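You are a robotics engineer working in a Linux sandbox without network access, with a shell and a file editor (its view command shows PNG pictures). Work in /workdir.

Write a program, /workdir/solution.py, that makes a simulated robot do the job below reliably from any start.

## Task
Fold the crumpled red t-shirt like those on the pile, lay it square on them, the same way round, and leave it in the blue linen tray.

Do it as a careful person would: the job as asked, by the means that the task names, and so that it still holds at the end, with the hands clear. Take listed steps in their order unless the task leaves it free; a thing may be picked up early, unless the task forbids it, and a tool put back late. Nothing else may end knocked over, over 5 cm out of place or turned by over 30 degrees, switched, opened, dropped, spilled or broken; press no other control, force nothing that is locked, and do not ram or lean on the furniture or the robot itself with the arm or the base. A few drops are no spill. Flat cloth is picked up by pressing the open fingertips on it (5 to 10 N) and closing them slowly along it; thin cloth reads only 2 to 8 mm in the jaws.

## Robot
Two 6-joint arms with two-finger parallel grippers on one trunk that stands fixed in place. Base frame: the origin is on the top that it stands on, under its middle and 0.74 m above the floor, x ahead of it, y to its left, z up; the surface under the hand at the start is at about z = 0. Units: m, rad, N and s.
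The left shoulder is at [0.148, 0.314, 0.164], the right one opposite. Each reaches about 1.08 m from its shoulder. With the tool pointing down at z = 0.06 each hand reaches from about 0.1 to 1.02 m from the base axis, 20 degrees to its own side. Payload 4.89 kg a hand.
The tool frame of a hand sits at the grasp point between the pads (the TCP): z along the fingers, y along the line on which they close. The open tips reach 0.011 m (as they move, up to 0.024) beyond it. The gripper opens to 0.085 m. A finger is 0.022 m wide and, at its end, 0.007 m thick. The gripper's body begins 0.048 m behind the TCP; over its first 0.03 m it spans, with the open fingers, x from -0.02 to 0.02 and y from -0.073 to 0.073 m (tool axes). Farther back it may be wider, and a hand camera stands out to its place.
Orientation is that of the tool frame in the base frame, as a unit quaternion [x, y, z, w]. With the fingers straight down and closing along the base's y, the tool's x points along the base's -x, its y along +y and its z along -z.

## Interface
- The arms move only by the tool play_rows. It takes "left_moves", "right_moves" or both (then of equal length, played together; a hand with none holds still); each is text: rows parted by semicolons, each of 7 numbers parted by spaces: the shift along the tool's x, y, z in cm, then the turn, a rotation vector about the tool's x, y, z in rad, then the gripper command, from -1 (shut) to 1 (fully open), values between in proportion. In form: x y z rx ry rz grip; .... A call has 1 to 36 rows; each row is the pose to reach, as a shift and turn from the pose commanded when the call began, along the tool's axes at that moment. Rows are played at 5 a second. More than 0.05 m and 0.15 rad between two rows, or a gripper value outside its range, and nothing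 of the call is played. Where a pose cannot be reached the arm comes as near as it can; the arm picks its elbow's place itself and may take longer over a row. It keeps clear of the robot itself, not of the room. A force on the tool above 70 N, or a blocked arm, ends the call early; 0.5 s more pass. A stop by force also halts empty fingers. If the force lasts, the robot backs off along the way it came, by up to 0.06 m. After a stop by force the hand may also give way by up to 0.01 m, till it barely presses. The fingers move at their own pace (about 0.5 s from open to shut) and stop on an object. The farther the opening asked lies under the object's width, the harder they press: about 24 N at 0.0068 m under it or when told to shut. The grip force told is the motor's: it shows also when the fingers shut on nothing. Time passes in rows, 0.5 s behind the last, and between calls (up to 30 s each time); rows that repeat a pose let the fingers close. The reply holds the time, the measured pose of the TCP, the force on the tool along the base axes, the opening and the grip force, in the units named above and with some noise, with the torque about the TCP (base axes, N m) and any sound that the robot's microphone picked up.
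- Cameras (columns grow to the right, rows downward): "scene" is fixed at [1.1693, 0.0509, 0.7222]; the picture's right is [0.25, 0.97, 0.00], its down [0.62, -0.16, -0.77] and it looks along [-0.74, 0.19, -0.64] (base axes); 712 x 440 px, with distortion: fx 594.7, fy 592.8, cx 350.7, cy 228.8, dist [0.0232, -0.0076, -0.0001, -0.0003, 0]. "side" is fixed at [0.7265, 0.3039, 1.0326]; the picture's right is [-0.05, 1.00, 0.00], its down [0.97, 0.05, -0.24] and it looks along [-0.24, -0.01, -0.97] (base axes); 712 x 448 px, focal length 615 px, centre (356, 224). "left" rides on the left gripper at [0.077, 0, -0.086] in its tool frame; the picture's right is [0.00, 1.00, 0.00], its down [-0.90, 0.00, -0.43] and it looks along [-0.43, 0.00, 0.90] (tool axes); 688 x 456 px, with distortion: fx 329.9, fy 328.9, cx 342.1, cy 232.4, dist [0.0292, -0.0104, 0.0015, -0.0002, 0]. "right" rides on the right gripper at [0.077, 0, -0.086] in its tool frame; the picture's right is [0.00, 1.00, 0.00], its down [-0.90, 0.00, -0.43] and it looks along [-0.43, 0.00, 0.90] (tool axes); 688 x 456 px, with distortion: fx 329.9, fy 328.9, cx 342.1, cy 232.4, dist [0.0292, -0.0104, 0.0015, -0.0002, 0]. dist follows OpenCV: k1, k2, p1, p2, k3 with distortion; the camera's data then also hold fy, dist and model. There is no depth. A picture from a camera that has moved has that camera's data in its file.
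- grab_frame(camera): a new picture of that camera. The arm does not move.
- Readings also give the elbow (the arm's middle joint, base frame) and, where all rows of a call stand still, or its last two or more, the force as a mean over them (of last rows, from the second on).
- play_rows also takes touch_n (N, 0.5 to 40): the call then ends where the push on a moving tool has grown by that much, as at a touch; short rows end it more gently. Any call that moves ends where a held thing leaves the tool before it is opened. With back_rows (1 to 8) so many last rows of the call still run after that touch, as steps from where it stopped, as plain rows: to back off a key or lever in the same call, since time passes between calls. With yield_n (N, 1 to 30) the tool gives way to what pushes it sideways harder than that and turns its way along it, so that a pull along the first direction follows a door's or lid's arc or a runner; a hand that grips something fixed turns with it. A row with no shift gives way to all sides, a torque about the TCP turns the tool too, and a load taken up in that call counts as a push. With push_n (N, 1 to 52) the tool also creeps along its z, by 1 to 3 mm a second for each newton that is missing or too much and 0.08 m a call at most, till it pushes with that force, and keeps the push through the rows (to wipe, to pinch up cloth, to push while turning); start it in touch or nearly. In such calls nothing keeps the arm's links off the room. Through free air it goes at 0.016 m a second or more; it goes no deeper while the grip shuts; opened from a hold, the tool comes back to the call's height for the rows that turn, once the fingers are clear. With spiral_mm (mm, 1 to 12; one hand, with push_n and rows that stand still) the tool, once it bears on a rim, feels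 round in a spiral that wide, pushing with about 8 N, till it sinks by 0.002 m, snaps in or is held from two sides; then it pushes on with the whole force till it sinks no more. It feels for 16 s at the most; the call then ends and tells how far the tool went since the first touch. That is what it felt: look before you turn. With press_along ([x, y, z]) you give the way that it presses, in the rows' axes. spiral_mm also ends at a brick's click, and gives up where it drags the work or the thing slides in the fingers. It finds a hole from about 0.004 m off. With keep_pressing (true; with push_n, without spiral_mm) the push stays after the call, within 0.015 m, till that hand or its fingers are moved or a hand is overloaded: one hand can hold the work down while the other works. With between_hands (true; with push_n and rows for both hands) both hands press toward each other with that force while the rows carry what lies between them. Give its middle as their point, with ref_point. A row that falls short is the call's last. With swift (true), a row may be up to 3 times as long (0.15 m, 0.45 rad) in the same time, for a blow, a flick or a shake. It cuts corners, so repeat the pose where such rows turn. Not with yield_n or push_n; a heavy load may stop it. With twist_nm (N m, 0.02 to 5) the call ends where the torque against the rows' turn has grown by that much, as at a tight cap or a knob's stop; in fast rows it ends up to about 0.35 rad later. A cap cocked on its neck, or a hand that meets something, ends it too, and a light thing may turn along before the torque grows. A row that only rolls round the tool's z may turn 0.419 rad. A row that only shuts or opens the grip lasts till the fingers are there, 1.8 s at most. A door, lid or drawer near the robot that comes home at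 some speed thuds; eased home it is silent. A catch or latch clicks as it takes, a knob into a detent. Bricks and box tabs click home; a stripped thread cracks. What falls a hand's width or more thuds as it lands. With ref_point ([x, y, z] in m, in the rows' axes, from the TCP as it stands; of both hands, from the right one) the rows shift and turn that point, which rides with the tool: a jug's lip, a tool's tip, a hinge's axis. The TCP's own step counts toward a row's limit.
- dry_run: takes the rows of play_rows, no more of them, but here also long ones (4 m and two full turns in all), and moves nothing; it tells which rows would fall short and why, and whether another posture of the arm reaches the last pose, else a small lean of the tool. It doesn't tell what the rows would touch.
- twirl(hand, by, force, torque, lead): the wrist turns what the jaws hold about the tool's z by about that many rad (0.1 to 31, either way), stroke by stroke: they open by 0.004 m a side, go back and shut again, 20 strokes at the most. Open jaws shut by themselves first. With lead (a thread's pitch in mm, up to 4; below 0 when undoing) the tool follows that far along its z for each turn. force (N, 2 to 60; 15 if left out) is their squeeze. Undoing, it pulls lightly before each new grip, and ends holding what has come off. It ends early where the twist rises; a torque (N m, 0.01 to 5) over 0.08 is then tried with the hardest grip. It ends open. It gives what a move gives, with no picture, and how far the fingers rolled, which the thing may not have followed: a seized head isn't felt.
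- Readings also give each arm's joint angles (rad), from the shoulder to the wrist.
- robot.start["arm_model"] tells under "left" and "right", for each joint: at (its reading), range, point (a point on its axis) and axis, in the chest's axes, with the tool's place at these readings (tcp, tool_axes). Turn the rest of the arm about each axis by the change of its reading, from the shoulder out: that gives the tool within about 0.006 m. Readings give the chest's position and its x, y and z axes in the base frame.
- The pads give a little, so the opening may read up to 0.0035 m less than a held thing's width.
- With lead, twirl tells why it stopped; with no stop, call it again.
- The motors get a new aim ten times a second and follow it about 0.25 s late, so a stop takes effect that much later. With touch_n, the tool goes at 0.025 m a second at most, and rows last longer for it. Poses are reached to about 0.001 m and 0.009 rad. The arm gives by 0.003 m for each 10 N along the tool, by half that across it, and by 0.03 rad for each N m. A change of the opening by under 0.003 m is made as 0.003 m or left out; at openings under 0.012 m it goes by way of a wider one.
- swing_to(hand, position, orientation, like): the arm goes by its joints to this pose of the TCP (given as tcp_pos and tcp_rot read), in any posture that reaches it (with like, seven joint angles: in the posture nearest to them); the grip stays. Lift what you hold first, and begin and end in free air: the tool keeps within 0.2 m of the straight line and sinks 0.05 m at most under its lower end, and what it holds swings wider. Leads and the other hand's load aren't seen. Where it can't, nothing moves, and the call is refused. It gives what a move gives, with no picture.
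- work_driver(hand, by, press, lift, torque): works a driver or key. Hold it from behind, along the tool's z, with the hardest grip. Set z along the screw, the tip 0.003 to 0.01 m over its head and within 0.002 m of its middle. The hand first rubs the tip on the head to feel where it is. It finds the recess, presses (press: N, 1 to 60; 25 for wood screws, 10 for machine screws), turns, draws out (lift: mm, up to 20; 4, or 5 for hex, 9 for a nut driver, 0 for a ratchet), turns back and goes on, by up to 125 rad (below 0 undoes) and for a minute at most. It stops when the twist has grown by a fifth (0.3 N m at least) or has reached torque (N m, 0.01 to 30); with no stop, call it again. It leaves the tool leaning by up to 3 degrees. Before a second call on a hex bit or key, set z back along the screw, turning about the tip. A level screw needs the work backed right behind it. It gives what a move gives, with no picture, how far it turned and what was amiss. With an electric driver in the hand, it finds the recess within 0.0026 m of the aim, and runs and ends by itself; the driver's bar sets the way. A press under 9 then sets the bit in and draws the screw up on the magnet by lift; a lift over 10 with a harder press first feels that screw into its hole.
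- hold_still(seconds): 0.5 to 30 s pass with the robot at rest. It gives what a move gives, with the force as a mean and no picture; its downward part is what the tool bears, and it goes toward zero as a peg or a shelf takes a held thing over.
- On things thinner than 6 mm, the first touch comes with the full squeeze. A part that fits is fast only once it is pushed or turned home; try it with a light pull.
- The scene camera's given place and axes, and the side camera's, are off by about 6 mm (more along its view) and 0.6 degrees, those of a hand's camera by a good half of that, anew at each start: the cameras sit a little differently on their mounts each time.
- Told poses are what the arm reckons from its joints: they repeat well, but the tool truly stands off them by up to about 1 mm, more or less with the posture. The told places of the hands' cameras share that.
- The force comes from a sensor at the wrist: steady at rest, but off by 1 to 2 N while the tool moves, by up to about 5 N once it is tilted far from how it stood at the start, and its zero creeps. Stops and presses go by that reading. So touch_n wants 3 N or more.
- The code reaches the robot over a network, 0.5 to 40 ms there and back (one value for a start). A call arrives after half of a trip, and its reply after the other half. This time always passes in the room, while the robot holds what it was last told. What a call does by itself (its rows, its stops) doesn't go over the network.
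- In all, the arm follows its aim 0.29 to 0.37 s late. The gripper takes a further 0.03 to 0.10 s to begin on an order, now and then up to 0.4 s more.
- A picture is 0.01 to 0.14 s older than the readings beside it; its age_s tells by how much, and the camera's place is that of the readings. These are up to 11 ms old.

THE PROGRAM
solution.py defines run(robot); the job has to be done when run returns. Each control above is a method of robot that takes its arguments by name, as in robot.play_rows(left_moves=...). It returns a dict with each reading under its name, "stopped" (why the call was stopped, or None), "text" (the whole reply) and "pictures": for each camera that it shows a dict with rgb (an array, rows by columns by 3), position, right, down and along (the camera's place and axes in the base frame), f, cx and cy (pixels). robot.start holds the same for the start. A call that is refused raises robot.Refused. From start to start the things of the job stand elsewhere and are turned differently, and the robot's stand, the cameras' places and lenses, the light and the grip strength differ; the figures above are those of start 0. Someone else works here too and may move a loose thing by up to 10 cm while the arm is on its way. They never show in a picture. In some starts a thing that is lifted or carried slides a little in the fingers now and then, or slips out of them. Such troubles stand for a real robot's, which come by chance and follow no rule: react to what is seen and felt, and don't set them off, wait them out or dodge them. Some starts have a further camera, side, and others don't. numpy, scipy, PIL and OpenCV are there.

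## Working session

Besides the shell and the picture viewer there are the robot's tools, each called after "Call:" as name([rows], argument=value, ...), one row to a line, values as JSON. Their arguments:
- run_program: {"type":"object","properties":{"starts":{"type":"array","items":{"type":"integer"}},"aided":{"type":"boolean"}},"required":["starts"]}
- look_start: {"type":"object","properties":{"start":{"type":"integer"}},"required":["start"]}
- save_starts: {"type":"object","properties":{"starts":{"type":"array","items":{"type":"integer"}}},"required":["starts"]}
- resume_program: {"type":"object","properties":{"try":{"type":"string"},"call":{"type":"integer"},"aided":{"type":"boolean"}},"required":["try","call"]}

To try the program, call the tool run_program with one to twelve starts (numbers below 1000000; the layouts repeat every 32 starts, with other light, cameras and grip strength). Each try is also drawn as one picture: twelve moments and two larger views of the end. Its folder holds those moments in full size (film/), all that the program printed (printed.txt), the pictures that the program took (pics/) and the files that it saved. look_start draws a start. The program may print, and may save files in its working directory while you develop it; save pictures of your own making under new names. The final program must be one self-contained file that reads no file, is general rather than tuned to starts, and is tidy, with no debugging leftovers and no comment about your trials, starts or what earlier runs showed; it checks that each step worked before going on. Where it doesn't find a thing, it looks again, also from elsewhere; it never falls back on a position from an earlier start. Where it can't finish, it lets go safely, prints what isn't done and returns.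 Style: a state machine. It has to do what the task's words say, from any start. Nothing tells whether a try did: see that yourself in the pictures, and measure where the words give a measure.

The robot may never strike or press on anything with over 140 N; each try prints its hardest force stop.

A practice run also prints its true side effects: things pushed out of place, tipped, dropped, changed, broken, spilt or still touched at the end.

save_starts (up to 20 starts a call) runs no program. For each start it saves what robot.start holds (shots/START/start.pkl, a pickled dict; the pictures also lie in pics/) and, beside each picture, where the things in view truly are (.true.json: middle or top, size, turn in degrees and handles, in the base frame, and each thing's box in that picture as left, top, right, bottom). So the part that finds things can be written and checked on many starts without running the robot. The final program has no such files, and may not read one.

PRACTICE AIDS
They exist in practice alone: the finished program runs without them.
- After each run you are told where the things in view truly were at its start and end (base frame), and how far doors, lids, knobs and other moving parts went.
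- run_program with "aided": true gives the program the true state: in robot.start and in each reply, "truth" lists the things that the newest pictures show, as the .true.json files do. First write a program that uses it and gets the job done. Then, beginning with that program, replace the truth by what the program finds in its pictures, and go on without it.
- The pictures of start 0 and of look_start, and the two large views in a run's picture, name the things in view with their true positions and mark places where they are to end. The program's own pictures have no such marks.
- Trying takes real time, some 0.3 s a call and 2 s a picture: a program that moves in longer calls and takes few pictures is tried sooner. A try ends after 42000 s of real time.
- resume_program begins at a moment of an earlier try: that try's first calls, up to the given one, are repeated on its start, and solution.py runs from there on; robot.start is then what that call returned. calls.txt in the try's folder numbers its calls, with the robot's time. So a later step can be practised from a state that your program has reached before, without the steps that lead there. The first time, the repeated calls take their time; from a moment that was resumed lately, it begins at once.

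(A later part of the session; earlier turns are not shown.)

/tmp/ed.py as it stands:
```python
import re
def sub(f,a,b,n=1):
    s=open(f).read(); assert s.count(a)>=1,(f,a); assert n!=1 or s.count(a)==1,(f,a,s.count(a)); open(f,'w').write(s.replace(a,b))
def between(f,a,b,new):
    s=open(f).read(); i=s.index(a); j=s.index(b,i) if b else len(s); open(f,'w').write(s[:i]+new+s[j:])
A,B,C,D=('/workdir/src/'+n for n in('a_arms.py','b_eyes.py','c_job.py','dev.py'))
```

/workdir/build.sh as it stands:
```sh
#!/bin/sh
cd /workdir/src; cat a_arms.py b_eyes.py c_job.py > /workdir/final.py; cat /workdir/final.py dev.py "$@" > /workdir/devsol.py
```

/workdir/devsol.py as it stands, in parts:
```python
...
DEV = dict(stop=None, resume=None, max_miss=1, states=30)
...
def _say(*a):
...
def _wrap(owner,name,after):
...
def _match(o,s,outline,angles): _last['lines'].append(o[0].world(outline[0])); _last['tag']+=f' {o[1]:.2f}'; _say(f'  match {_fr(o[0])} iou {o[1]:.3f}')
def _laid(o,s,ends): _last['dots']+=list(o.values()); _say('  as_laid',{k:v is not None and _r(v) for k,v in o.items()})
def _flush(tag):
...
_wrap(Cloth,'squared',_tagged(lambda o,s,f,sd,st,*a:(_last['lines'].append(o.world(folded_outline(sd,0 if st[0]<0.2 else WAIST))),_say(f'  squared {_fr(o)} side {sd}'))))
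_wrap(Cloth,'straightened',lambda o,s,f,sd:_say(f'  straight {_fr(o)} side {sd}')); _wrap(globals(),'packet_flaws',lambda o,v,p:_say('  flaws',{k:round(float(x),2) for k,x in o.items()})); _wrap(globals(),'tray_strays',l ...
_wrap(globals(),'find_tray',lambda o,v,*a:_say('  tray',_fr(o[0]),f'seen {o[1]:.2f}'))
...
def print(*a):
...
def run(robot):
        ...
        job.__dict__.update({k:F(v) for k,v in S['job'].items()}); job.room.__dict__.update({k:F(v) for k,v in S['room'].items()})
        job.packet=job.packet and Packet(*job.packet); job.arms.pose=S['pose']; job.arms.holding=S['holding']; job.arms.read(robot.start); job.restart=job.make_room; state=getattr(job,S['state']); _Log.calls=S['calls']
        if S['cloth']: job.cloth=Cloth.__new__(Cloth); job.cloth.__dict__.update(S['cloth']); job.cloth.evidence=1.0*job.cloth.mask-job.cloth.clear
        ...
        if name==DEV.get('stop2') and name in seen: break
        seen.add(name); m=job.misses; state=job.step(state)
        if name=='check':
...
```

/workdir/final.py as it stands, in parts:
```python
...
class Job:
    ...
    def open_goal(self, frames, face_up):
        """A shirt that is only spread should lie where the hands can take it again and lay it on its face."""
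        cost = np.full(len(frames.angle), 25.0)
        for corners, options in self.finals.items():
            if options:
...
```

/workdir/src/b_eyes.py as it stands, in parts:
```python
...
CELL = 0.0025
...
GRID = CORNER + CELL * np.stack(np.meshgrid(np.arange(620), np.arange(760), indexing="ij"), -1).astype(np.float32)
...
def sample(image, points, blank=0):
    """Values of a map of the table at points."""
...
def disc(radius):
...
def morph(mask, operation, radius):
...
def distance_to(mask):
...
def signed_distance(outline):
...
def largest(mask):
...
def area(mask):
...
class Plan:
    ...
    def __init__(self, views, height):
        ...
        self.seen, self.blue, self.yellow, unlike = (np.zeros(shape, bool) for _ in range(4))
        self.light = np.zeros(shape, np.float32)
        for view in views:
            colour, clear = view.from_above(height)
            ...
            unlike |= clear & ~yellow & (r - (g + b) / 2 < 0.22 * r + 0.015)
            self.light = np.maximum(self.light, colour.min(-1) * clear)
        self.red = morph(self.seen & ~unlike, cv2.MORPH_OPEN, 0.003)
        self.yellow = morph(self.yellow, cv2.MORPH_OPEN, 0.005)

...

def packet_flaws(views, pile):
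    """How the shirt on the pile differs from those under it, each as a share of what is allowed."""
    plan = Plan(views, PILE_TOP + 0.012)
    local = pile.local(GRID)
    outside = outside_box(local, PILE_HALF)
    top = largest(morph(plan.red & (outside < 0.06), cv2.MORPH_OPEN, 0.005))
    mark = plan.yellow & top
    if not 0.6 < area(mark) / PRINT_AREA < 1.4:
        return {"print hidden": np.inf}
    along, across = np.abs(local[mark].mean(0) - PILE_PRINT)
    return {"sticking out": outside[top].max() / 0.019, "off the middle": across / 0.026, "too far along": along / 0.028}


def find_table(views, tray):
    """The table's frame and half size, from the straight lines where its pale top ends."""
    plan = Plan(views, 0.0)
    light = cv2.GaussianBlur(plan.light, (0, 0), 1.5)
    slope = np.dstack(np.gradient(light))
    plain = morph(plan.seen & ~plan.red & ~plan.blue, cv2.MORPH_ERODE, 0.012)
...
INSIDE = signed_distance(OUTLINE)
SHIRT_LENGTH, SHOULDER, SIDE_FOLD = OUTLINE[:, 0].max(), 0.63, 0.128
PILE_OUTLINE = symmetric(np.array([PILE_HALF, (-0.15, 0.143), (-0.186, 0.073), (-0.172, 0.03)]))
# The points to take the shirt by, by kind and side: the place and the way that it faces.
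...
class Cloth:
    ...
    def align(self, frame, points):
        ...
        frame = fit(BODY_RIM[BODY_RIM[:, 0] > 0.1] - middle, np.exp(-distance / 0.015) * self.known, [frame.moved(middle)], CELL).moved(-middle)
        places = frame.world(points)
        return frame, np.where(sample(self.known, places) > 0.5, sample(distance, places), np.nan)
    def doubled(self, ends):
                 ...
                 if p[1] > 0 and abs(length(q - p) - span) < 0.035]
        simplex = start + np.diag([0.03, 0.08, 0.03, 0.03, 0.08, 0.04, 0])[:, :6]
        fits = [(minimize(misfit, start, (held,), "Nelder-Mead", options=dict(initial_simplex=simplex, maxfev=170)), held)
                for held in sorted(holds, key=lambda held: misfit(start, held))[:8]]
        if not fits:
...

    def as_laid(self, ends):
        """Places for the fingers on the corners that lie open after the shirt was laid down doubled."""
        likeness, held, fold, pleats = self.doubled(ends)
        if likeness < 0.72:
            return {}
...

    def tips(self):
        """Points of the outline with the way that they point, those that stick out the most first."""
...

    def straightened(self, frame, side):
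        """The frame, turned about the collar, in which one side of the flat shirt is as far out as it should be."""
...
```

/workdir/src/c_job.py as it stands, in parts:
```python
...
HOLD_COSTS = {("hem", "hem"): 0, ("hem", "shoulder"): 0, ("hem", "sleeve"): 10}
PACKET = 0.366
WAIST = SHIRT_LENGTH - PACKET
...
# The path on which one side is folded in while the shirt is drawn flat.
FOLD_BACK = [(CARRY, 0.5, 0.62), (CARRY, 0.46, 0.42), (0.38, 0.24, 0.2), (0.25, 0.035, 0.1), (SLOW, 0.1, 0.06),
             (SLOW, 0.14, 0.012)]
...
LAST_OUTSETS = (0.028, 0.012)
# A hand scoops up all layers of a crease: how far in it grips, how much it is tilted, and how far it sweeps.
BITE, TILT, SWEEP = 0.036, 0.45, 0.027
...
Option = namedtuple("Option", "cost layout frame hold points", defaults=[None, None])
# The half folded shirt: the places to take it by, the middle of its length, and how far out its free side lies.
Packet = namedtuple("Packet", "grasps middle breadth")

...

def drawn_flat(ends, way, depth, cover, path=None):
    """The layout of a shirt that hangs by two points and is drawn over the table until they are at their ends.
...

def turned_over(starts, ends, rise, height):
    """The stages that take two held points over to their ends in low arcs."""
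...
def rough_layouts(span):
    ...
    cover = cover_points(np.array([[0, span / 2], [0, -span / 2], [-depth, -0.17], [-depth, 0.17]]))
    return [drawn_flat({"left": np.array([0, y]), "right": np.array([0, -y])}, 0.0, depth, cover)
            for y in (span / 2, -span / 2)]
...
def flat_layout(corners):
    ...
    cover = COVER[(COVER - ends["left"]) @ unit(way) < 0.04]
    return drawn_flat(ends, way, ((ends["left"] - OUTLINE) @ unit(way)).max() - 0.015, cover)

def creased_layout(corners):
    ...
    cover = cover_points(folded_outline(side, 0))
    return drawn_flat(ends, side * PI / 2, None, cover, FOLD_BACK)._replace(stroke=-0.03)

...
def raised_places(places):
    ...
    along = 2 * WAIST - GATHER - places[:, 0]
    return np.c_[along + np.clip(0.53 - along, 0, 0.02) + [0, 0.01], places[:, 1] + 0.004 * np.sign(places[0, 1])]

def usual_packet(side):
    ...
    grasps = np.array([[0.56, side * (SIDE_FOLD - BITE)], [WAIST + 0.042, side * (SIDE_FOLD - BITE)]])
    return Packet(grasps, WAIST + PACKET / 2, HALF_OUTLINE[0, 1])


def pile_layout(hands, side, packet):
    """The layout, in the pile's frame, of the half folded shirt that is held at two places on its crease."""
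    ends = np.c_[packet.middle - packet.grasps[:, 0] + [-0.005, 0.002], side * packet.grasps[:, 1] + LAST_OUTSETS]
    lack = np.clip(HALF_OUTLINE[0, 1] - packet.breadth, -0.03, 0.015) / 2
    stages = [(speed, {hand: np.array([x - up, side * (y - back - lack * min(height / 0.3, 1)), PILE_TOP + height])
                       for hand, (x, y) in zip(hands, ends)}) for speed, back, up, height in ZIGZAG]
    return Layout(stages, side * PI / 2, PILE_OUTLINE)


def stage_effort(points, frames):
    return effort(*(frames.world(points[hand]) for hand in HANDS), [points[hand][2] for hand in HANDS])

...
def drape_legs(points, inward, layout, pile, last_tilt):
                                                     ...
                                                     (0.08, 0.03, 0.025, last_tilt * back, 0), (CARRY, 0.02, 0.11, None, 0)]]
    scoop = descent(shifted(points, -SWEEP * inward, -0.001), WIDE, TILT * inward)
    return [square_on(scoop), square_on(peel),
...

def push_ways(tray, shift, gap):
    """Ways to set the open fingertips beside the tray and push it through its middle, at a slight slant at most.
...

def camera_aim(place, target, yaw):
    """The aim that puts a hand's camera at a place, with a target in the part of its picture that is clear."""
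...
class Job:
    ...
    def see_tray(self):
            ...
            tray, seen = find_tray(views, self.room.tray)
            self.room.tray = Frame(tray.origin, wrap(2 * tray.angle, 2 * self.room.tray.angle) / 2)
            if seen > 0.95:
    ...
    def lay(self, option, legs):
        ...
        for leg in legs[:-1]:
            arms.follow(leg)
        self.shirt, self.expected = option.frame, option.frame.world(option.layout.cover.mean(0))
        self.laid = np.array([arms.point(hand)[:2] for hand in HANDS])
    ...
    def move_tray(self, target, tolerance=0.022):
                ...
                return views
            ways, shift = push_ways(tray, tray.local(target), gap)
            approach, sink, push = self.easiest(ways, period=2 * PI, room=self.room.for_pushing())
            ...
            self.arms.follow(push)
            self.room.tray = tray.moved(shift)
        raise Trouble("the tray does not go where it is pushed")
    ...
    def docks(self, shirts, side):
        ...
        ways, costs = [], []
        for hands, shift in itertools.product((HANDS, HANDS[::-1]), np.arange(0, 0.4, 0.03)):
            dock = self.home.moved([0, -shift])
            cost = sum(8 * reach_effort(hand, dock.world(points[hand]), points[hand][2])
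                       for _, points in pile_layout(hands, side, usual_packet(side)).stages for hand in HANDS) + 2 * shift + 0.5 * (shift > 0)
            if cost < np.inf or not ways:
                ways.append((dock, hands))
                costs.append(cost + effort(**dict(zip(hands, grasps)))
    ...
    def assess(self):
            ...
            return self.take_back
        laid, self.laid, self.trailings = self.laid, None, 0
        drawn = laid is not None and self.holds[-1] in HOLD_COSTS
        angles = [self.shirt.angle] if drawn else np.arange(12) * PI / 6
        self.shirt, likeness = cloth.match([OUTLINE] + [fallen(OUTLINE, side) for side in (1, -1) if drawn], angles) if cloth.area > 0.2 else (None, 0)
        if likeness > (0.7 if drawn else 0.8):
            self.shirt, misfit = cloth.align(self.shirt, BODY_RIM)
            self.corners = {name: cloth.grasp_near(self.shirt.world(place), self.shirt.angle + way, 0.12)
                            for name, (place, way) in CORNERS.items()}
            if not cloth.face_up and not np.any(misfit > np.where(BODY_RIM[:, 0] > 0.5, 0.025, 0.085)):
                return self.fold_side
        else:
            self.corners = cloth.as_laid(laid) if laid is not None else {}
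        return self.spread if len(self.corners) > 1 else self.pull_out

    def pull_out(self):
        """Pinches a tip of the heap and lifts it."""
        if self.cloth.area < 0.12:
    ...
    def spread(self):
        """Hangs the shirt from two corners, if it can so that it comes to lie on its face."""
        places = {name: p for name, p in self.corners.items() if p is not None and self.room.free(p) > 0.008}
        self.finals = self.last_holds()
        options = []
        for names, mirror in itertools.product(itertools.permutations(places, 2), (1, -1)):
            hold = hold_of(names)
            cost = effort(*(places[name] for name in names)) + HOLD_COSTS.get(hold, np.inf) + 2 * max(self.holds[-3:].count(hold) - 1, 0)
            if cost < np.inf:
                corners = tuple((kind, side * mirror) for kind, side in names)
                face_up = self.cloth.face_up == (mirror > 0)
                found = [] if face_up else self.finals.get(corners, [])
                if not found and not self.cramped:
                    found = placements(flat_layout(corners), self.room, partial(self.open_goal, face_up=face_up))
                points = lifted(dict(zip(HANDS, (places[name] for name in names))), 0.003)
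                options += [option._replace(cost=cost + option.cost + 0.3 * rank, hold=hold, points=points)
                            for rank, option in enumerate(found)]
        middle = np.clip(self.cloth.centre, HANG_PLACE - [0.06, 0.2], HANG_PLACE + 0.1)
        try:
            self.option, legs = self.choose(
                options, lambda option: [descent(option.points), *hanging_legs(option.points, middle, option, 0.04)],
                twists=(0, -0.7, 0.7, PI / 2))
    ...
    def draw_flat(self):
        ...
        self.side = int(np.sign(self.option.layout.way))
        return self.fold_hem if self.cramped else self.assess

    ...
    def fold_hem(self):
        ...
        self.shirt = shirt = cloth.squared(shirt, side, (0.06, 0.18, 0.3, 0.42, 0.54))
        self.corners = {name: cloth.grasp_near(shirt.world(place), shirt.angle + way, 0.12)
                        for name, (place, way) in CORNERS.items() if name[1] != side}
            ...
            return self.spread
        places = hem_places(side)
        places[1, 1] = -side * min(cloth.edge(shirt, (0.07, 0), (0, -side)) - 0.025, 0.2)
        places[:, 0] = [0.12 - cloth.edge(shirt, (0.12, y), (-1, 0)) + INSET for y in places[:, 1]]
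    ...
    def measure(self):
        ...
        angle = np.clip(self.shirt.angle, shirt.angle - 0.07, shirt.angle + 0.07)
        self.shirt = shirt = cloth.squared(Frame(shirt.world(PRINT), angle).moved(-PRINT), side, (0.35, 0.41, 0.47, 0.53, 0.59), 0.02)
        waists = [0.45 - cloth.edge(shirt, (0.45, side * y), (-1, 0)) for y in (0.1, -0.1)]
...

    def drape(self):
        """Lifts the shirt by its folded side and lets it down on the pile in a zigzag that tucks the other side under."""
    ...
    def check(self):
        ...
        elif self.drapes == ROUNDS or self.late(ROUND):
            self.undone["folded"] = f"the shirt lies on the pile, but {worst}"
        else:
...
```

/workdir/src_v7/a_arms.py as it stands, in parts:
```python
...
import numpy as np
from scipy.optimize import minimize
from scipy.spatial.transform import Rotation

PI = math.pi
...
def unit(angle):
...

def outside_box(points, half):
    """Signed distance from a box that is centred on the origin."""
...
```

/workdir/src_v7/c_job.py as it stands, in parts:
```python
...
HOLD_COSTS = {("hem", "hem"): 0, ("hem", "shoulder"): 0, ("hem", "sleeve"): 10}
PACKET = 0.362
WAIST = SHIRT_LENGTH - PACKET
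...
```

```bash
cd /workdir; cp -r src src_v8; cat > /tmp/e1.py <<'E'
exec(open('/tmp/ed.py').read())
sub(A,"from scipy.optimize import minimize\n","from scipy.optimize import minimize\nfrom scipy.signal import detrend\n")
sub(B,"0.63, 0.128\n","0.63, 0.122\n")
between(B,"def packet_flaws","def find_table",'''def packet_flaws(views, pile):
    """How the shirt on the pile differs from those under it, each as a share of what is allowed."""
    plan = Plan(views, PILE_TOP + 0.012)
    local = pile.local(GRID)
    outside = outside_box(local, PILE_HALF)
    top = largest(morph(plan.red & (outside < 0.06), cv2.MORPH_OPEN, 0.005))
    mark = plan.yellow & top
    if not 0.6 < area(mark) / PRINT_AREA < 1.4:
        return {"its print is hidden": np.inf}
    along, across = np.abs(local[mark].mean(0) - PILE_PRINT)
    plain = morph(plan.red & ~plan.yellow & (plan.light < 0.4), cv2.MORPH_ERODE, 0.012)
    plain &= signed_distance(pile.world(PILE_OUTLINE)) > 0.035
    furrows = plain & (plan.tone < 0.8 * cv2.morphologyEx(plan.tone, cv2.MORPH_CLOSE, disc(0.01)))
    return {"it sticks out": outside[top].max() / 0.019, "it is rumpled": area(furrows) / 0.00038,
            "it is off the middle": across / 0.026, "it is too far along": along / 0.028}


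''')
sub(B,"        self.light = np.zeros(shape, np.float32)\n","        self.light, self.tone = np.zeros((2, *shape), np.float32)\n")
sub(B,"            self.light = np.maximum(self.light, colour.min(-1) * clear)\n","            self.light = np.maximum(self.light, colour.min(-1) * clear)\n            self.tone = np.maximum(self.tone, r * clear)\n")
sub(B,'''    def as_laid(self, ends):
        """Places for the fingers on the corners that lie open after the shirt was laid down doubled."""
        likeness, held, fold, pleats = self.doubled(ends)
        if likeness < 0.72:''','''    def as_laid(self, ends, least):
        """Places for the fingers on the corners that lie open, if the shirt is like enough to a doubled one."""
        likeness, held, fold, pleats = self.doubled(ends)
        if likeness < least:''')
sub(B,'''    def straightened(self''','''    def collar(self, frame):
        """How far the collar's middle lies beside a frame's x; without bound if the rim does not show it."""
        along, across, half = np.arange(0.5, 0.72, CELL / 2), np.arange(-80, 81) * CELL, 44
        inside = sample(self.mask, frame.world(np.stack(np.meshgrid(along, across), -1))) > 0.5
        tops = np.lib.stride_tricks.sliding_window_view(along[inside.argmin(1)], 2 * half + 1)
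        shape = np.interp(np.abs(np.arange(-half, half + 1)) * CELL, *HALF_OUTLINE[:3:-1, ::-1].T)
        misfit = np.abs(detrend(tops - shape)).mean(1)
        return across[half + misfit.argmin()] if misfit.min() < 0.0065 else np.inf

    def straightened(self''')
sub(C,"PACKET = 0.366","PACKET = 0.362")
between(C,"FOLD_BACK = [","# A hand scoops",'''FOLD_BACK = [(CARRY, 0.5, 0.62), (CARRY, 0.46, 0.42), (0.38, 0.24, 0.2), (0.25, 0.045, 0.12), (SLOW, 0.135, 0.08),
             (SLOW, 0.2, 0.012)]
# The hands' zigzag over the pile: speed, distance back from the last place, distance toward the collar, and height.
ZIGZAG = [(CARRY, 0.056, 0.008, 0.505), (0.2, 0.314, 0.008, 0.293), (0.2, 0.149, 0.004, 0.177),
          (0.2, 0.033, 0, 0.067), (0.1, 0, 0, 0.018)]
# How much farther out than on the table the hands end: the one at the shoulder, and the one at the waist.
LAST_OUTSETS = (0.034, 0.019)
''')
sub(C,'''the middle of its length, and how far out its free side lies.
Packet = namedtuple("Packet", "grasps middle breadth")''','''the middle of its length, how far out its free side lies,
# and how far its collar lies toward the crease.
Packet = namedtuple("Packet", "grasps middle breadth collar")''')
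sub(C,"np.clip(0.53 - along, 0, 0.02) + [0, 0.01]","np.clip(0.54 - along, 0, 0.02) + [0, 0.01]")
sub(C,"WAIST + PACKET / 2, HALF_OUTLINE[0, 1])","WAIST + PACKET / 2, HALF_OUTLINE[0, 1], 0.0)")
between(C,"def pile_layout","def stage_effort",'''def pile_layout(hands, side, packet):
    """The layout, in the pile's frame, of the half folded shirt that is held at two places on its crease."""
    along = packet.middle - packet.grasps[:, 0] + [-0.005, 0.002]
    across = side * packet.grasps[:, 1] + LAST_OUTSETS - np.clip(packet.collar, -0.02, 0.02) / 3
    lack = np.clip(HALF_OUTLINE[0, 1] - packet.breadth, -0.03, 0.015) / 2
    stages = [(speed, {hand: np.array([x - up, side * (y - back - lack * min(height / 0.3, 1)), PILE_TOP + height])
                       for hand, x, y in zip(hands, along, across)}) for speed, back, up, height in ZIGZAG]
    return Layout(stages, side * PI / 2, PILE_OUTLINE)


''')
between(C,"def drawn_flat","def turned_over",'''def draw_path(depth):
    """The path that draws a shirt flat which hangs so deep: speed, distance short of the end, and height."""
    return [(CARRY, depth + 0.05, depth + 0.04), (CARRY, 0.86 * depth, 0.8 * depth), (0.38, 0.42 * depth, 0.35 * depth),
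            (0.3, 0.06, 0.035), (SLOW, 0, 0.012)]


def drawn_flat(ends, way, path, cover):
    """The layout of a shirt that hangs by two points and is drawn over the table on a path toward their ends."""
    return Layout([(speed, lifted({hand: end - back * unit(way) for hand, end in ends.items()}, height))
                   for speed, back, height in path], way, cover)


''')
sub(C,'np.array([0, -y])}, 0.0, depth, cover)','np.array([0, -y])}, 0.0, draw_path(depth), cover)')
sub(C,'drawn_flat(ends, way, ((ends["left"] - OUTLINE) @ unit(way)).max() - 0.015, cover)','drawn_flat(ends, way, draw_path(((ends["left"] - OUTLINE) @ unit(way)).max() - 0.015), cover)')
sub(C,'drawn_flat(ends, side * PI / 2, None, cover, FOLD_BACK)','drawn_flat(ends, side * PI / 2, FOLD_BACK, cover)')
between(C,"def push_ways","def camera_aim",'''def push_ways(tray, target, gap):
    """Ways to set the open fingertips beside the tray and push it toward a frame, with a slight slant and turn at most.

    On its left the hand leans over the tray, as the counter overhangs there. Also returns the frame that results.
    """
    shift = tray.local(target.origin)
    axis = np.abs(shift).argmax()
    way, end = np.eye(2)[axis] * np.sign(shift), abs(shift[axis])
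    shift = np.where(way, shift, shift.clip(-end / 4, end / 4))
    turn = np.clip(target.angle - tray.angle, -end / 3, end / 3)
    lean, slant, aside = (0.42, 0.24, 0.02) if way[1] < 0 else (-0.12, -0.1, 0)

    def pushed(share):
        return Frame(tray.world(share * shift), tray.angle + share * turn)

    def at(flip, speed, ahead, height, pause=0.0):
        frame = pushed(max(ahead, 0) / end)
        side = Frame(frame.world([aside, 0] - shift / end * (TRAY_HALF[axis] + 0.0115)), frame.angle + bearing(way))
        aim = Aim([*side.world([min(ahead, 0) + slant * height, 0]), height], side.angle + flip, WIDE,
                  np.array([[-lean * math.cos(flip), 0]]), True)
        return Step(speed, {"left": aim}, pause)

    legs = [[(FAST, -0.008, 0.19), (0.25, -gap, 0.05)], [(0.1, -gap, 0.002)],
            [(0.1, end, 0.002, 0.25), (0.1, end - 0.02, 0.006), (0.3, end - 0.03, 0.19)]]
    return [[[at(flip, *step) for step in leg] for leg in legs] for flip in (0, PI)], pushed(1)


''')
sub(C,"ways, shift = push_ways(tray, tray.local(target), gap)","ways, pushed = push_ways(tray, Frame(target, self.home.angle), gap)")
sub(C,"self.room.tray = tray.moved(shift)","self.room.tray = pushed")
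between(C,"        for hands, shift in itertools.product((HANDS, HANDS[::-1]), np.arange(0, 0.4","            if cost < np.inf or not ways",'''        for hands, shift in itertools.product((HANDS, HANDS[::-1]), np.arange(0, 0.4, 0.03)):
            dock = self.home.moved([0, -shift])
            cost = sum(8 * reach_effort(hand, dock.world(points[hand]), points[hand][2])
                       for _, points in pile_layout(hands, side, usual_packet(side)).stages for hand in HANDS)
            cost += 2 * shift + 0.5 * (shift > 0)
''')
between(C,"        laid, self.laid, self.trailings = self.laid, None, 0","    def pull_out",'''        laid, self.laid, self.trailings = self.laid, None, 0
        drawn = laid is not None and self.holds[-1] in HOLD_COSTS
        angles = [self.shirt.angle] if drawn else np.arange(12) * PI / 6
        outlines = [OUTLINE] + [fallen(OUTLINE, side) for side in (1, -1) if drawn]
        shirt, likeness = cloth.match(outlines, angles) if cloth.area > 0.2 else (None, 0)
        if likeness > (0.7 if drawn else 0.8):
            self.shirt, misfit = cloth.align(shirt, BODY_RIM)
            self.corners = cloth.corners(self.shirt)
            if not (self.cramped or cloth.face_up or np.any(misfit > np.where(BODY_RIM[:, 0] > 0.5, 0.025, 0.085))):
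                return self.fold_side
        else:
            self.shirt = None
            self.corners = cloth.as_laid(laid, 0.85 if drawn else 0.72) if laid is not None else {}
        return self.spread if len(self.corners) > 1 else self.pull_out

''')
sub(B,'''    def tips(self):''','''    def corners(self, frame):
        """Places for the fingers on the corners of the shirt that lies flat in a frame."""
        return {name: self.grasp_near(frame.world(place), frame.angle + way, 0.12)
                for name, (place, way) in CORNERS.items()}

    def tips(self):''')
between(C,'''        """Hangs the shirt from two corners, if it can''',"        middle = np.clip(self.cloth.centre",'''        """Hangs the shirt from two corners, if it can so that it comes to lie on its face.

        Where room is short it has to, and a side is folded in as well once the corners are known exactly.
        """
        places = {name: p for name, p in self.corners.items() if p is not None and self.room.free(p) > 0.008}
        self.finals = self.last_holds()
        unready = self.cramped and self.shirt is None
        options = []
        for names, mirror in itertools.product(itertools.permutations(places, 2), (1, -1)):
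            hold, face_up = hold_of(names), self.cloth.face_up == (mirror > 0)
            cost = effort(*(places[name] for name in names)) + HOLD_COSTS.get(hold, np.inf)
            cost += 2 * max(self.holds[-3:].count(hold) - 1, 0)
            if cost < np.inf and not (face_up and self.cramped):
                corners = tuple((kind, side * mirror) for kind, side in names)
                found = [] if face_up or unready else self.finals.get(corners, [])
                found = found or placements(flat_layout(corners), self.room, partial(self.open_goal, face_up=face_up))
                points = lifted(dict(zip(HANDS, (places[name] for name in names))), 0.003)
                options += [option._replace(cost=cost + option.cost + 0.3 * rank, hold=hold, points=points)
                            for rank, option in enumerate(found)]
''')
sub(C,"return self.fold_hem if self.cramped else self.assess","return self.fold_hem if self.option.layout.stroke else self.assess")
between(C,"        self.corners = {name: cloth.grasp_near(shirt.world(place), shirt.angle + way, 0.12)","        places = hem_places(side)\n        places[1, 1]",'''        self.corners = {name: place for name, place in cloth.corners(shirt).items() if name[1] != side}
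        if likeness < 0.85 or cloth.face_up or cloth.lettered or abs(cloth.collar(shirt)) > 0.028:
            return self.spread
''')
between(C,"        self.shirt = shirt = cloth.squared(Frame(shirt.world(PRINT)","    def drape(self)",'''        shirt = Frame(shirt.world(PRINT), angle).moved(-PRINT)
        self.shirt = shirt = cloth.squared(shirt, side, (0.35, 0.41, 0.47, 0.53, 0.59), 0.02)
        waists = [0.45 - cloth.edge(shirt, (0.45, side * y), (-1, 0)) for y in (0.1, -0.1)]
        shoulder = np.clip(shirt.local(self.hem)[0] + 0.024, 0.56, 0.575) - 0.014 * self.scoops
        bite = BITE + 0.004 * self.scoops
        grasps = [(x, side * (min(cloth.edge(shirt, (x, 0), (0, side)), SIDE_FOLD + 0.004) - bite))
                  for x in (shoulder, waists[0] + 0.042)]
        breadth, collar = cloth.edge(shirt, (waists[1] + 0.045, 0), (0, -side)), side * cloth.collar(shirt)
        self.packet = Packet(np.array(grasps), (SHIRT_LENGTH + np.mean(waists)) / 2, breadth,
                             collar if abs(collar) < 0.04 else 0.0)
        return self.fetch_tray

    def fetch_tray(self):
        """Brings the tray to a place where both hands can drape the shirt on its pile."""
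        self.follow_tray()
        ways, costs = self.docks(self.shirt, self.side)
        room = copy.copy(self.room)
        for k in np.argsort(costs[:, 0])[:min(np.isfinite(costs).sum(), 10)]:
            room.tray, self.carriers = ways[k]
            with suppress(NoWay):
                self.plan_drape(self.carriers, room.tray, room)
                self.pile = find_pile(self.move_tray(room.tray.origin), self.room.tray)
                self.plan_drape(self.carriers, self.pile, self.room)
                return self.drape
        self.tried += [self.shirt] * 2
        raise NoWay("the arms cannot take the shirt to the pile")

''')
sub(D,"def _laid(o,s,ends):","def _laid(o,s,ends,*a):")
sub(D,"_wrap(Cloth,'straightened'","_wrap(Cloth,'collar',lambda o,s,f:_say(f'  collar {o:.3f}')); _wrap(Cloth,'straightened'")
sub(D,"job.packet=job.packet and Packet(*job.packet)","job.packet=job.packet and Packet(*(*job.packet,0.0)[:4])")
E
python3 /tmp/e1.py && ./build.sh && python3 -c "import final" && awk 'length>120{print FILENAME":"FNR": "length}' src/a_arms.py src/b_eyes.py src/c_job.py; cat tools/replay.py; cat sim/many.sh
```

```text
src/b_eyes.py:246: 126
src/b_eyes.py:306: 127
src/b_eyes.py:309: 144
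src/b_eyes.py:340: 122
src/b_eyes.py:392: 121
src/b_eyes.py:413: 123
src/c_job.py:194: 121
src/c_job.py:251: 124
src/c_job.py:285: 121
src/c_job.py:288: 125
src/c_job.py:439: 122
src/c_job.py:507: 126
src/c_job.py:562: 123
src/c_job.py:576: 122
src/c_job.py:627: 122
src/c_job.py:668: 122
src/c_job.py:844: 122
src/c_job.py:910: 124
src/c_job.py:917: 124
import sys,pickle,numpy as np,math
from scipy.spatial.transform import Rotation as R
sys.path.insert(0,'/workdir/tools'); from rooms import load
np.set_printoptions(precision=3,suppress=True,linewidth=200)
H=('left','right')
class Stub:
    class Refused(Exception): pass
    def __init__(s,g,S,st,taut):
        s.g=g; s.taut=taut; s.start=pickle.load(open(f'/workdir/shots/{st%32}/start.pkl','rb')); s.calls=[]
        s.R={h:g['attitude'](S['pose'][h][None])[0] for h in H}; s.p={h:S['at'][3*k:3*k+3] for k,h in enumerate(H)}; s.gr={h:S['pose'][h][6] for h in H}; s.start.update(s.reply())
    def reply(s,stop=None):
        o=dict(stopped=stop,text='')
        for h in H: o[h+'_tcp_pos']=s.p[h].tolist(); o[h+'_tcp_rot']=s.R[h].as_quat().tolist(); o[h+'_finger_gap']=max(0.003,(s.gr[h]+1)*0.0425); o[h+'_force']=[0,0,0]
        return o
    def play_rows(s,**k):
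        P={};Q={}
        for h in H:
            if h+'_moves' in k:
                r=np.array([[float(x) for x in l.split()] for l in k[h+'_moves'].split(';')]); P[h]=s.p[h]+s.R[h].apply(r[:,:3]/100); Q[h]=s.R[h]*R.from_rotvec(r[:,3:6]); s.gr[h]=r[-1,6]
        n=-1; stop=None
        if 'touch_n' in k and len(P)==2:
            d=np.linalg.norm(P['left']-P['right'],axis=1)
            if d.max()>s.taut: n=int(np.argmax(d>s.taut)); stop='touch'
        s.calls.append((P,Q,k))
        for h in P: s.p[h]=P[h][n]; s.R[h]=Q[h][n]
        return s.reply(stop)
def restore(g,f,st,taut=9):
    S=pickle.load(open(f,'rb')); r=Stub(g,S,st,taut); job=g['Job'](r)
    F=lambda v:g['Frame'](*v[1:]) if isinstance(v,tuple) and len(v)==3 and isinstance(v[0],str) and v[0]=='F' else v
    job.__dict__.update({k:F(v) for k,v in S['job'].items()}); job.room.__dict__.update({k:F(v) for k,v in S['room'].items()})
    job.packet=job.packet and g['Packet'](*job.packet); job.arms.pose=S['pose']; job.arms.holding=S['holding']; job.arms.read(r.start)
    if S['cloth']: job.cloth=g['Cloth'].__new__(g['Cloth']); job.cloth.__dict__.update(S['cloth']); job.cloth.evidence=1.0*job.cloth.mask-job.cloth.clear
    return job,r,S
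if __name__=='__main__':
    g=load(); ns={}; exec(open('/workdir/exp/base.py').read(),ns)
    job,r,S=restore(g,sys.argv[1],int(sys.argv[2]),float(sys.argv[3])); getattr(job,S['state'])()
    P,Q,k=r.calls[int(sys.argv[4])]; print([a for a in k if 'moves' not in a])
    for i in range(len(P['left'])):
        t={h:P[h][i]+Q[h][i].apply([0,0,0.022]) for h in H}; q={h:ns['arm'](h,P[h][i],Q[h][i])[2] for h in H}
        print(i+1,P['left'][i],P['right'][i],f"{np.linalg.norm(t['left']-t['right']):.3f}",' | '.join(' '.join(f'{v:5.2f}' for v in q[h].values()) for h in H))
    print(list(q['left']))
#!/bin/sh
# many.sh "opts" starts...
cd /workdir/sim; o=$1; shift; export OMP_NUM_THREADS=1 OPENBLAS_NUM_THREADS=1
printf '%s\n' "$@" | xargs -P2 -I{} sh -c "python3 go.py {} $o > /tmp/o{} 2>&1"; for s in "$@"; do cut -c1-700 /tmp/o$s; done
```

```bash
cd /workdir; awk 'length>120{print FILENAME":"FNR": "$0}' src/a_arms.py src/b_eyes.py src/c_job.py
```

```text
src/b_eyes.py:246:            [("hem", HALF_OUTLINE[0], 0.75 * PI), ("sleeve", HALF_OUTLINE[3], 0.435 * PI), ("shoulder", (0.585, 0.238), 0.54)]}
src/b_eyes.py:306:         """The frame near a given one that puts the collar and the sides on the cloth's rim, and how far points are from it."""
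src/b_eyes.py:309:         frame = fit(BODY_RIM[BODY_RIM[:, 0] > 0.1] - middle, np.exp(-distance / 0.015) * self.known, [frame.moved(middle)], CELL).moved(-middle)
src/b_eyes.py:340:         fits = [(minimize(misfit, start, (held,), "Nelder-Mead", options=dict(initial_simplex=simplex, maxfev=170)), held)
src/b_eyes.py:392:         """How far the cloth goes from a point of a frame along a direction of it, over a strip some centimetres wide."""
src/b_eyes.py:413:         """The frame, turned from a given one by so much at most, that fits a folded side's crease and the collar's top."""
src/c_job.py:194:     cost = reach_effort(hand, start, 0.82) + 2 * ramp(room.on_table(start), 0.12, -0.03) + ramp(-end[:, 0], -0.35, -0.15)
src/c_job.py:251:     return [(speed, {hand: np.array([*frame.world(p), p[2]]) for hand, p in ends.items()}) for speed, ends in layout.stages]
src/c_job.py:285:     down = [pair_step(speed, **ends, tilt=last_tilt * back if k > 2 else None) for k, (speed, ends) in enumerate(stages)]
src/c_job.py:288:                                                      (0.08, 0.03, 0.025, last_tilt * back, 0), (CARRY, 0.02, 0.11, None, 0)]]
src/c_job.py:439:             self.home, self.pile = (Frame(tray.world(before.local(frame.origin)), frame.angle + tray.angle - before.angle)
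src/c_job.py:507:                 options.append(Option(total, Layout(turned_over(starts, ends, *arc), way, cover, 0.045), shirt, hold, points))
src/c_job.py:562:         again = sum((length(frames.world(PRINT) - old.world(PRINT)) < 0.1) & (np.abs(wrap(frames.angle - old.angle)) < 0.3)
src/c_job.py:576:         """Places for the tray, with the hands that take half folded shirts there, and the cost of each for each shirt."""
src/c_job.py:627:         self.room.tray = self.home = Frame(self.room.tray.origin, wrap(2 * self.room.tray.angle, 2 * self.pile.angle) / 2)
src/c_job.py:668:             return reach_steps(hand, place, way, 0.003), swing_steps(hand, [[*(place + self.cloth.centre) / 2, 0.3]], way)
src/c_job.py:844:         """Lifts the shirt by its folded side and lets it down on the pile in a zigzag that tucks the other side under."""
src/c_job.py:910:         cost = reach_effort(hand, places, 0.6) + length(places - HANG_PLACE) - 20 * np.minimum(self.room.free(places), 0.25)
src/c_job.py:917:         (self.expected, _), (leg,) = self.first(itertools.product(places[np.argsort(cost)[:40:8]], (0.72, 0.55, 0.4)), legs,
```

```bash
cd /workdir; cat > /tmp/e2.py <<'E'
exec(open('/tmp/ed.py').read())
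sub(B,'''0.435 * PI), ("shoulder", (0.585, 0.238), 0.54)]}''','''0.435 * PI),
            ("shoulder", (0.585, 0.238), 0.54)]}''')
between(B,'''        """The frame near a given one that puts the collar''',"        places = frame.world(points)",'''        """The frame near a given one that puts collar and sides on the cloth's rim, and how far off points are."""
        distance = np.abs(distance_to(self.mask) - distance_to(~self.mask))
        evidence = np.exp(-distance / 0.015) * self.known
        frame = fit(BODY_RIM[BODY_RIM[:, 0] > 0.1] - PRINT, evidence, [frame.moved(PRINT)], CELL).moved(-PRINT)
''')
between(B,"        simplex = start + np.diag([0.03","                for held in sorted(holds",'''        search = dict(initial_simplex=start + np.diag([0.03, 0.08, 0.03, 0.03, 0.08, 0.04, 0])[:, :6], maxfev=170)
        fits = [(minimize(misfit, start, (held,), "Nelder-Mead", options=search), held)
''')
sub(B,"How far the cloth goes from a point of a frame along a direction of it, over a strip some centimetres wide.","How far a strip of the cloth goes from a point of a frame along a direction of it.")
sub(B,"The frame, turned from a given one by so much at most, that fits a folded side's crease and the collar's top.","The frame, turned from a given one by so much at most, that fits the side's crease and the collar's top.")
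sub(C,''' + 2 * ramp(room.on_table(start), 0.12, -0.03) + ramp(-end[:, 0], -0.35, -0.15)
''',''' + ramp(-end[:, 0], -0.35, -0.15)
    cost += 2 * ramp(room.on_table(start), 0.12, -0.03)
''')
sub(C,"for hand, p in ends.items()}) for speed, ends in layout.stages]","for hand, p in ends.items()})\n            for speed, ends in layout.stages]")
between(C,"    down = [pair_step(speed, **ends, tilt=last_tilt","    scoop = descent(",'''    tilt = last_tilt * back
    down = [pair_step(speed, **ends, tilt=tilt if k > 2 else None) for k, (speed, ends) in enumerate(stages)]
    let_go = [pair_step(speed, **shifted(stages[-1][1], -away * back, rise), grip=NARROW, tilt=lean, pause=pause)
              for speed, away, rise, lean, pause in [(SLOW, 0, 0.004, tilt, 0.4), (0.08, 0.03, 0.025, tilt, 0),
                                                     (CARRY, 0.02, 0.11, None, 0)]]
''')
sub(C,'''            self.home, self.pile = (Frame(tray.world(before.local(frame.origin)), frame.angle + tray.angle - before.angle)
''','''            turn = tray.angle - before.angle
            self.home, self.pile = (Frame(tray.world(before.local(frame.origin)), frame.angle + turn)
''')
sub(C,'''                options.append(Option(total, Layout(turned_over(starts, ends, *arc), way, cover, 0.045), shirt, hold, points))
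''','''                layout = Layout(turned_over(starts, ends, *arc), way, cover, 0.045)
                options.append(Option(total, layout, shirt, hold, points))
''')
sub(C,''' < 0.1) & (np.abs(wrap(frames.angle - old.angle)) < 0.3)
                    for old in self.tried)''',''' < 0.1)
                    & (np.abs(wrap(frames.angle - old.angle)) < 0.3) for old in self.tried)''')
sub(C,"Places for the tray, with the hands that take half folded shirts there, and the cost of each for each shirt.","Places for the tray, with the hands that take half folded shirts there, and their costs for each shirt.")
sub(C,'''        self.room.tray = self.home = Frame(self.room.tray.origin, wrap(2 * self.room.tray.angle, 2 * self.pile.angle) / 2)
''','''        self.room.tray = self.home = headed(self.room.tray, self.pile)
''')
sub(C,"Frame(tray.origin, wrap(2 * tray.angle, 2 * self.room.tray.angle) / 2)","headed(tray, self.room.tray)")
sub(A,'''def outside_box(points, half):''','''def headed(frame, other):
    """A frame, or the same turned half way round, whichever heads more nearly like another."""
    return Frame(frame.origin, wrap(2 * frame.angle, 2 * other.angle) / 2)


def outside_box(points, half):''')
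sub(C,'''            return reach_steps(hand, place, way, 0.003), swing_steps(hand, [[*(place + self.cloth.centre) / 2, 0.3]], way)
''','''            above = [*(place + self.cloth.centre) / 2, 0.3]
            return reach_steps(hand, place, way, 0.003), swing_steps(hand, [above], way)
''')
sub(C,"Lifts the shirt by its folded side and lets it down on the pile in a zigzag that tucks the other side under.","Lifts the shirt by its folded side and lets it down on the pile in a zigzag that tucks the other under.")
sub(C,''' + length(places - HANG_PLACE) - 20 * np.minimum(self.room.free(places), 0.25)
''',''' + length(places - HANG_PLACE)
        cost -= 20 * np.minimum(self.room.free(places), 0.25)
''')
between(C,"        (self.expected, _), (leg,) = self.first(","        arms.follow(leg)\n        arms.release([hand])",'''        choices = itertools.product(places[np.argsort(cost)[:40:8]], (0.72, 0.55, 0.4))
        (self.expected, _), (leg,) = self.first(choices, legs, twists=(0, -0.8, 0.8, PI / 2), loose=[hand])
''')
sub(C,'f"the shirt lies on the pile, but {worst}"','f"the shirt lies on the pile, but {worst}"')
E
python3 /tmp/e2.py && ./build.sh && awk 'length>120{print FILENAME":"FNR": "length}' src/a_arms.py src/b_eyes.py src/c_job.py; python3 tools/sh.py runs/01[3-6]_* | cut -c1-16,48-170; cat > /tmp/r1.py <<'E'
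import sys,time; sys.path.insert(0,'/workdir/tools')
from replay import *
g=load()
for f,st,flat in [('runs/016_start41/s158_spread.pkl',41,False),('runs/016_start41/s046_spread.pkl',41,True)]:
    job,r,S=restore(g,'/workdir/'+f,st); print(job.shirt, job.cramped)
    t=time.time(); n=job.spread(); o=job.option if n.__name__=='draw_flat' else None
    print(n.__name__,time.time()-t,o and (o.cost,o.hold,o.layout.stroke,o.frame.origin,np.degrees(o.frame.angle),[ (e['left'],e['right']) for _,e in g['placed_stages'](o.layout,o.frame)][::4]))
E
python3 /tmp/r1.py
```

```text
runs/013_start11{'it sticks out': 2.85, 'it is rumpled': 1.18, 'it is off the middle': 0.07, 'it is too far along': 0.56} neck [-0.154  0.0
runs/013_start13{'it sticks out': 2.22, 'it is rumpled': 1.15, 'it is off the middle': 0.01, 'it is too far along': 0.61} neck [-0.137  0.0
runs/013_start7 'it sticks out': 0.81, 'it is rumpled': 2.12, 'it is off the middle': 0.12, 'it is too far along': 0.29} neck [-0.126  0.01
runs/013_start8 'it sticks out': 0.87, 'it is rumpled': 2.37, 'it is off the middle': 0.81, 'it is too far along': 1.04} neck [-0.163 -0.00
runs/014_start34{'it sticks out': 1.02, 'it is rumpled': 0.59, 'it is off the middle': 1.45, 'it is too far along': 0.44} neck [-0.141 -0.0
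runs/014_start37{'it sticks out': 1.63, 'it is rumpled': 0.3, 'it is off the middle': 0.03, 'it is too far along': 0.31} neck [-0.158  0.01
runs/014_start46{'it sticks out': 1.0, 'it is rumpled': 0.0, 'it is off the middle': 0.86, 'it is too far along': 0.65} neck [-0.176 -0.001
runs/015_start38{'it sticks out': 1.76, 'it is rumpled': 0.58, 'it is off the middle': 0.09, 'it is too far along': 0.12} None
runs/015_start42{'it sticks out': 1.2, 'it is rumpled': 0.43, 'it is off the middle': 0.35, 'it is too far along': 0.31} None
runs/015_start47{'it sticks out': 1.31, 'it is rumpled': 0.38, 'it is off the middle': 0.49, 'it is too far along': 0.37} None
runs/015_start48{'it sticks out': 1.64, 'it is rumpled': 0.0, 'it is off the middle': 0.88, 'it is too far along': 0.03} None
runs/016_start41{'it sticks out': 1.18, 'it is rumpled': 1.5, 'it is off the middle': 3.6, 'it is too far along': 0.14} None
runs/016_start50{'it sticks out': 0.67, 'it is rumpled': 0.05, 'it is off the middle': 0.79, 'it is too far along': 0.51} None
runs/016_start56{'it sticks out': 0.76, 'it is rumpled': 1.71, 'it is off the middle': 0.81, 'it is too far along': 0.01} NoneTraceback (most recent call last):
  File "/tmp/r1.py", line 5, in <module>
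    job,r,S=restore(g,'/workdir/'+f,st); print(job.shirt, job.cramped)
            ~~~~~~~^^^^^^^^^^^^^^^^^^^^
  File "/workdir/tools/replay.py", line 31, in restore
    job.packet=job.packet and g['Packet'](*job.packet); job.arms.pose=S['pose']; job.arms.holding=S['holding']; job.arms.read(r.start)
                              ~~~~~~~~~~~^^^^^^^^^^^^^
TypeError: Packet.__new__() missing 1 required positional argument: 'collar'
```

```bash
cd /workdir; sed -i "s/g\['Packet'\](\*job.packet)/g['Packet'](*(*job.packet,0.0)[:4])/; s/o=dict(stopped=stop,text='')/o=dict(stopped=stop,text='',clock=0)/" tools/replay.py; python3 /tmp/r1.py
```

```text
None True
draw_flat 2.3773927688598633 (np.float64(53.3730999821225), ('hem', 'shoulder'), 0.0, array([0.664, 0.275]), np.float64(-150.0), [(array([ 0.852, -0.099,  0.627]), array([ 0.368, -0.368,  0.627])), (array([0.542, 0.457, 0.012]), array([0.058, 0.188, 0.012]))])
<Frame object at 0x7f92347e9160> True
draw_flat 1.6494979858398438 (np.float64(37.7571859856225), ('hem', 'shoulder'), -0.03, array([0.418, 0.257]), np.float64(-119.99999999999999), [(array([0.654, 0.104, 0.62 ]), array([ 0.369, -0.371,  0.62 ])), (array([0.338, 0.286, 0.08 ]), array([ 0.053, -0.189,  0.08 ]))])
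```

```bash
cd /workdir; cat sim/go.py | head -50; cat > /tmp/e3.py <<'E'
exec(open('/tmp/ed.py').read())
sub(C,"        cost = np.full(len(frames.angle), 25.0)\n","        cost = np.full(len(frames.angle), 60.0 if self.cramped else 25.0)\n")
sub(D,"        seen.add(name); m=job.misses;","        if name=='spread' and name not in seen and DEV.get('unready'): job.shirt=None\n        seen.add(name); m=job.misses;")
E
python3 /tmp/e3.py; ./build.sh; python3 /tmp/r1.py
```

```text
import sys,shutil,os,time; from world import *
st=int(sys.argv[1]); opt=eval('dict('+','.join(sys.argv[2:])+')'); d=f'/workdir/sim/out/{st}'; shutil.rmtree(d,ignore_errors=True); os.makedirs(d)
g={}; src=os.environ.get('SRC','/workdir/devsol.py'); exec(compile(open(src).read(),src,'exec'),g); g['FOUR_LAYERS']=0; g['ROUNDS']=opt.get('rounds',1); g['_Log'].dir=d; g['DEV'].update(opt)
w=World(st,out=1,slip=opt.get('slip',0))
w.say=g['_say']
def flat(x,y,a,f):
    q=np.c_[UV[:,1]-0.34,UV[:,0]*f]@axes(math.radians(a))[:2,:2]; X[:,:2]=q+[x,y]; X[:,2]=0.003; V[:]=0
if opt.get('flat'): flat(*opt['flat'])
if opt.get('flat2'):
    a0=g['Job'].assess
    def assess(j):
        if opt.get('flat2'): flat(*opt.pop('flat2')); w.free=w.t; w.hold_still(1)
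        return a0(j)
    g['Job'].assess=assess
w.every=opt.get('every',5); t=time.time(); g['run'](w)
w.frames.append(w.top(w.pile,800)); w.save(d+'/film.jpg',6)
print(st,f'{time.time()-t:.0f}s t={w.t:.0f}',w.verdict(),w.notes[:5]); print('  ',' '.join(l.split('STATE')[1].strip() if 'STATE' in l else '['+l.split('TROUBLE')[1].strip()+']' for l in open(d+'/log.txt') if 'STATE' in l or 'TROUBLE' in l))
None True
draw_flat 2.4233555793762207 (np.float64(71.19608103054686), ('hem', 'shoulder'), 0.0, array([0.664, 0.275]), np.float64(-150.0), [(array([ 0.852, -0.099,  0.627]), array([ 0.368, -0.368,  0.627])), (array([0.542, 0.457, 0.012]), array([0.058, 0.188, 0.012]))])
<Frame object at 0x7f6220421160> True
draw_flat 1.6317062377929688 (np.float64(37.7571859856225), ('hem', 'shoulder'), -0.03, array([0.418, 0.257]), np.float64(-119.99999999999999), [(array([0.654, 0.104, 0.62 ]), array([ 0.369, -0.371,  0.62 ])), (array([0.338, 0.286, 0.08 ]), array([ 0.053, -0.189,  0.08 ]))])
```

```bash
cd /workdir; timeout 560 sim/many.sh "states=26 max_miss=3 unready=1 'flat2=(0.46,0.078,-135,-1)'" 4 9 23 28
```

```text
4 78s t=168 (np.False_, 'tray 0.359 edges(near far right left) [-38.6  47.6  26.3  -5.6] fill 0.51 neck [ 0.644 -0.045 -0.107] up False top 0.038') []
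   survey make_room assess spread draw_flat assess spread draw_flat fold_hem spread pull_out trail take_far_end lay_open assess spread pull_out trail take_far_end lay_open assess spread draw_flat assess spread draw_flat
9 91s t=170 (np.False_, 'tray 0.353 edges(near far right left) [-24.8  17.8  36.5  -4. ] fill 0.56 neck [ 0.304 -0.257  0.012] up False top 0.041') []
   survey make_room assess spread draw_flat assess spread draw_flat fold_hem spread draw_flat fold_hem measure fetch_tray [fetch_tray: the arms cannot take the shirt to the pile] recover make_room assess pull_out trail take_far_end trail take_far_end trail take_far_end lay_open assess
23 82s t=188 (np.False_, 'tray 0.355 edges(near far right left) [-38.4  42.2  56.3 -19.4] fill 0.39 neck [ 0.36  -0.132  0.002] up False top 0.042') []
   survey make_room assess spread draw_flat assess spread draw_flat fold_hem spread pull_out trail take_far_end trail take_far_end lay_open assess spread draw_flat assess pull_out trail take_far_end trail take_far_end lay_open
28 73s t=167 (np.False_, 'tray 0.350 edges(near far right left) [-83.5  67.   57.5 -34.3] fill 0.00 neck [ 0.68  -0.674  0.537] up True top 0.679') []
   survey make_room assess spread draw_flat assess spread draw_flat fold_hem spread draw_flat fold_hem spread draw_flat fold_hem spread draw_flat fold_hem spread pull_out trail take_far_end lay_open assess spread draw_flat [draw_flat: the arms cannot make the move]
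```

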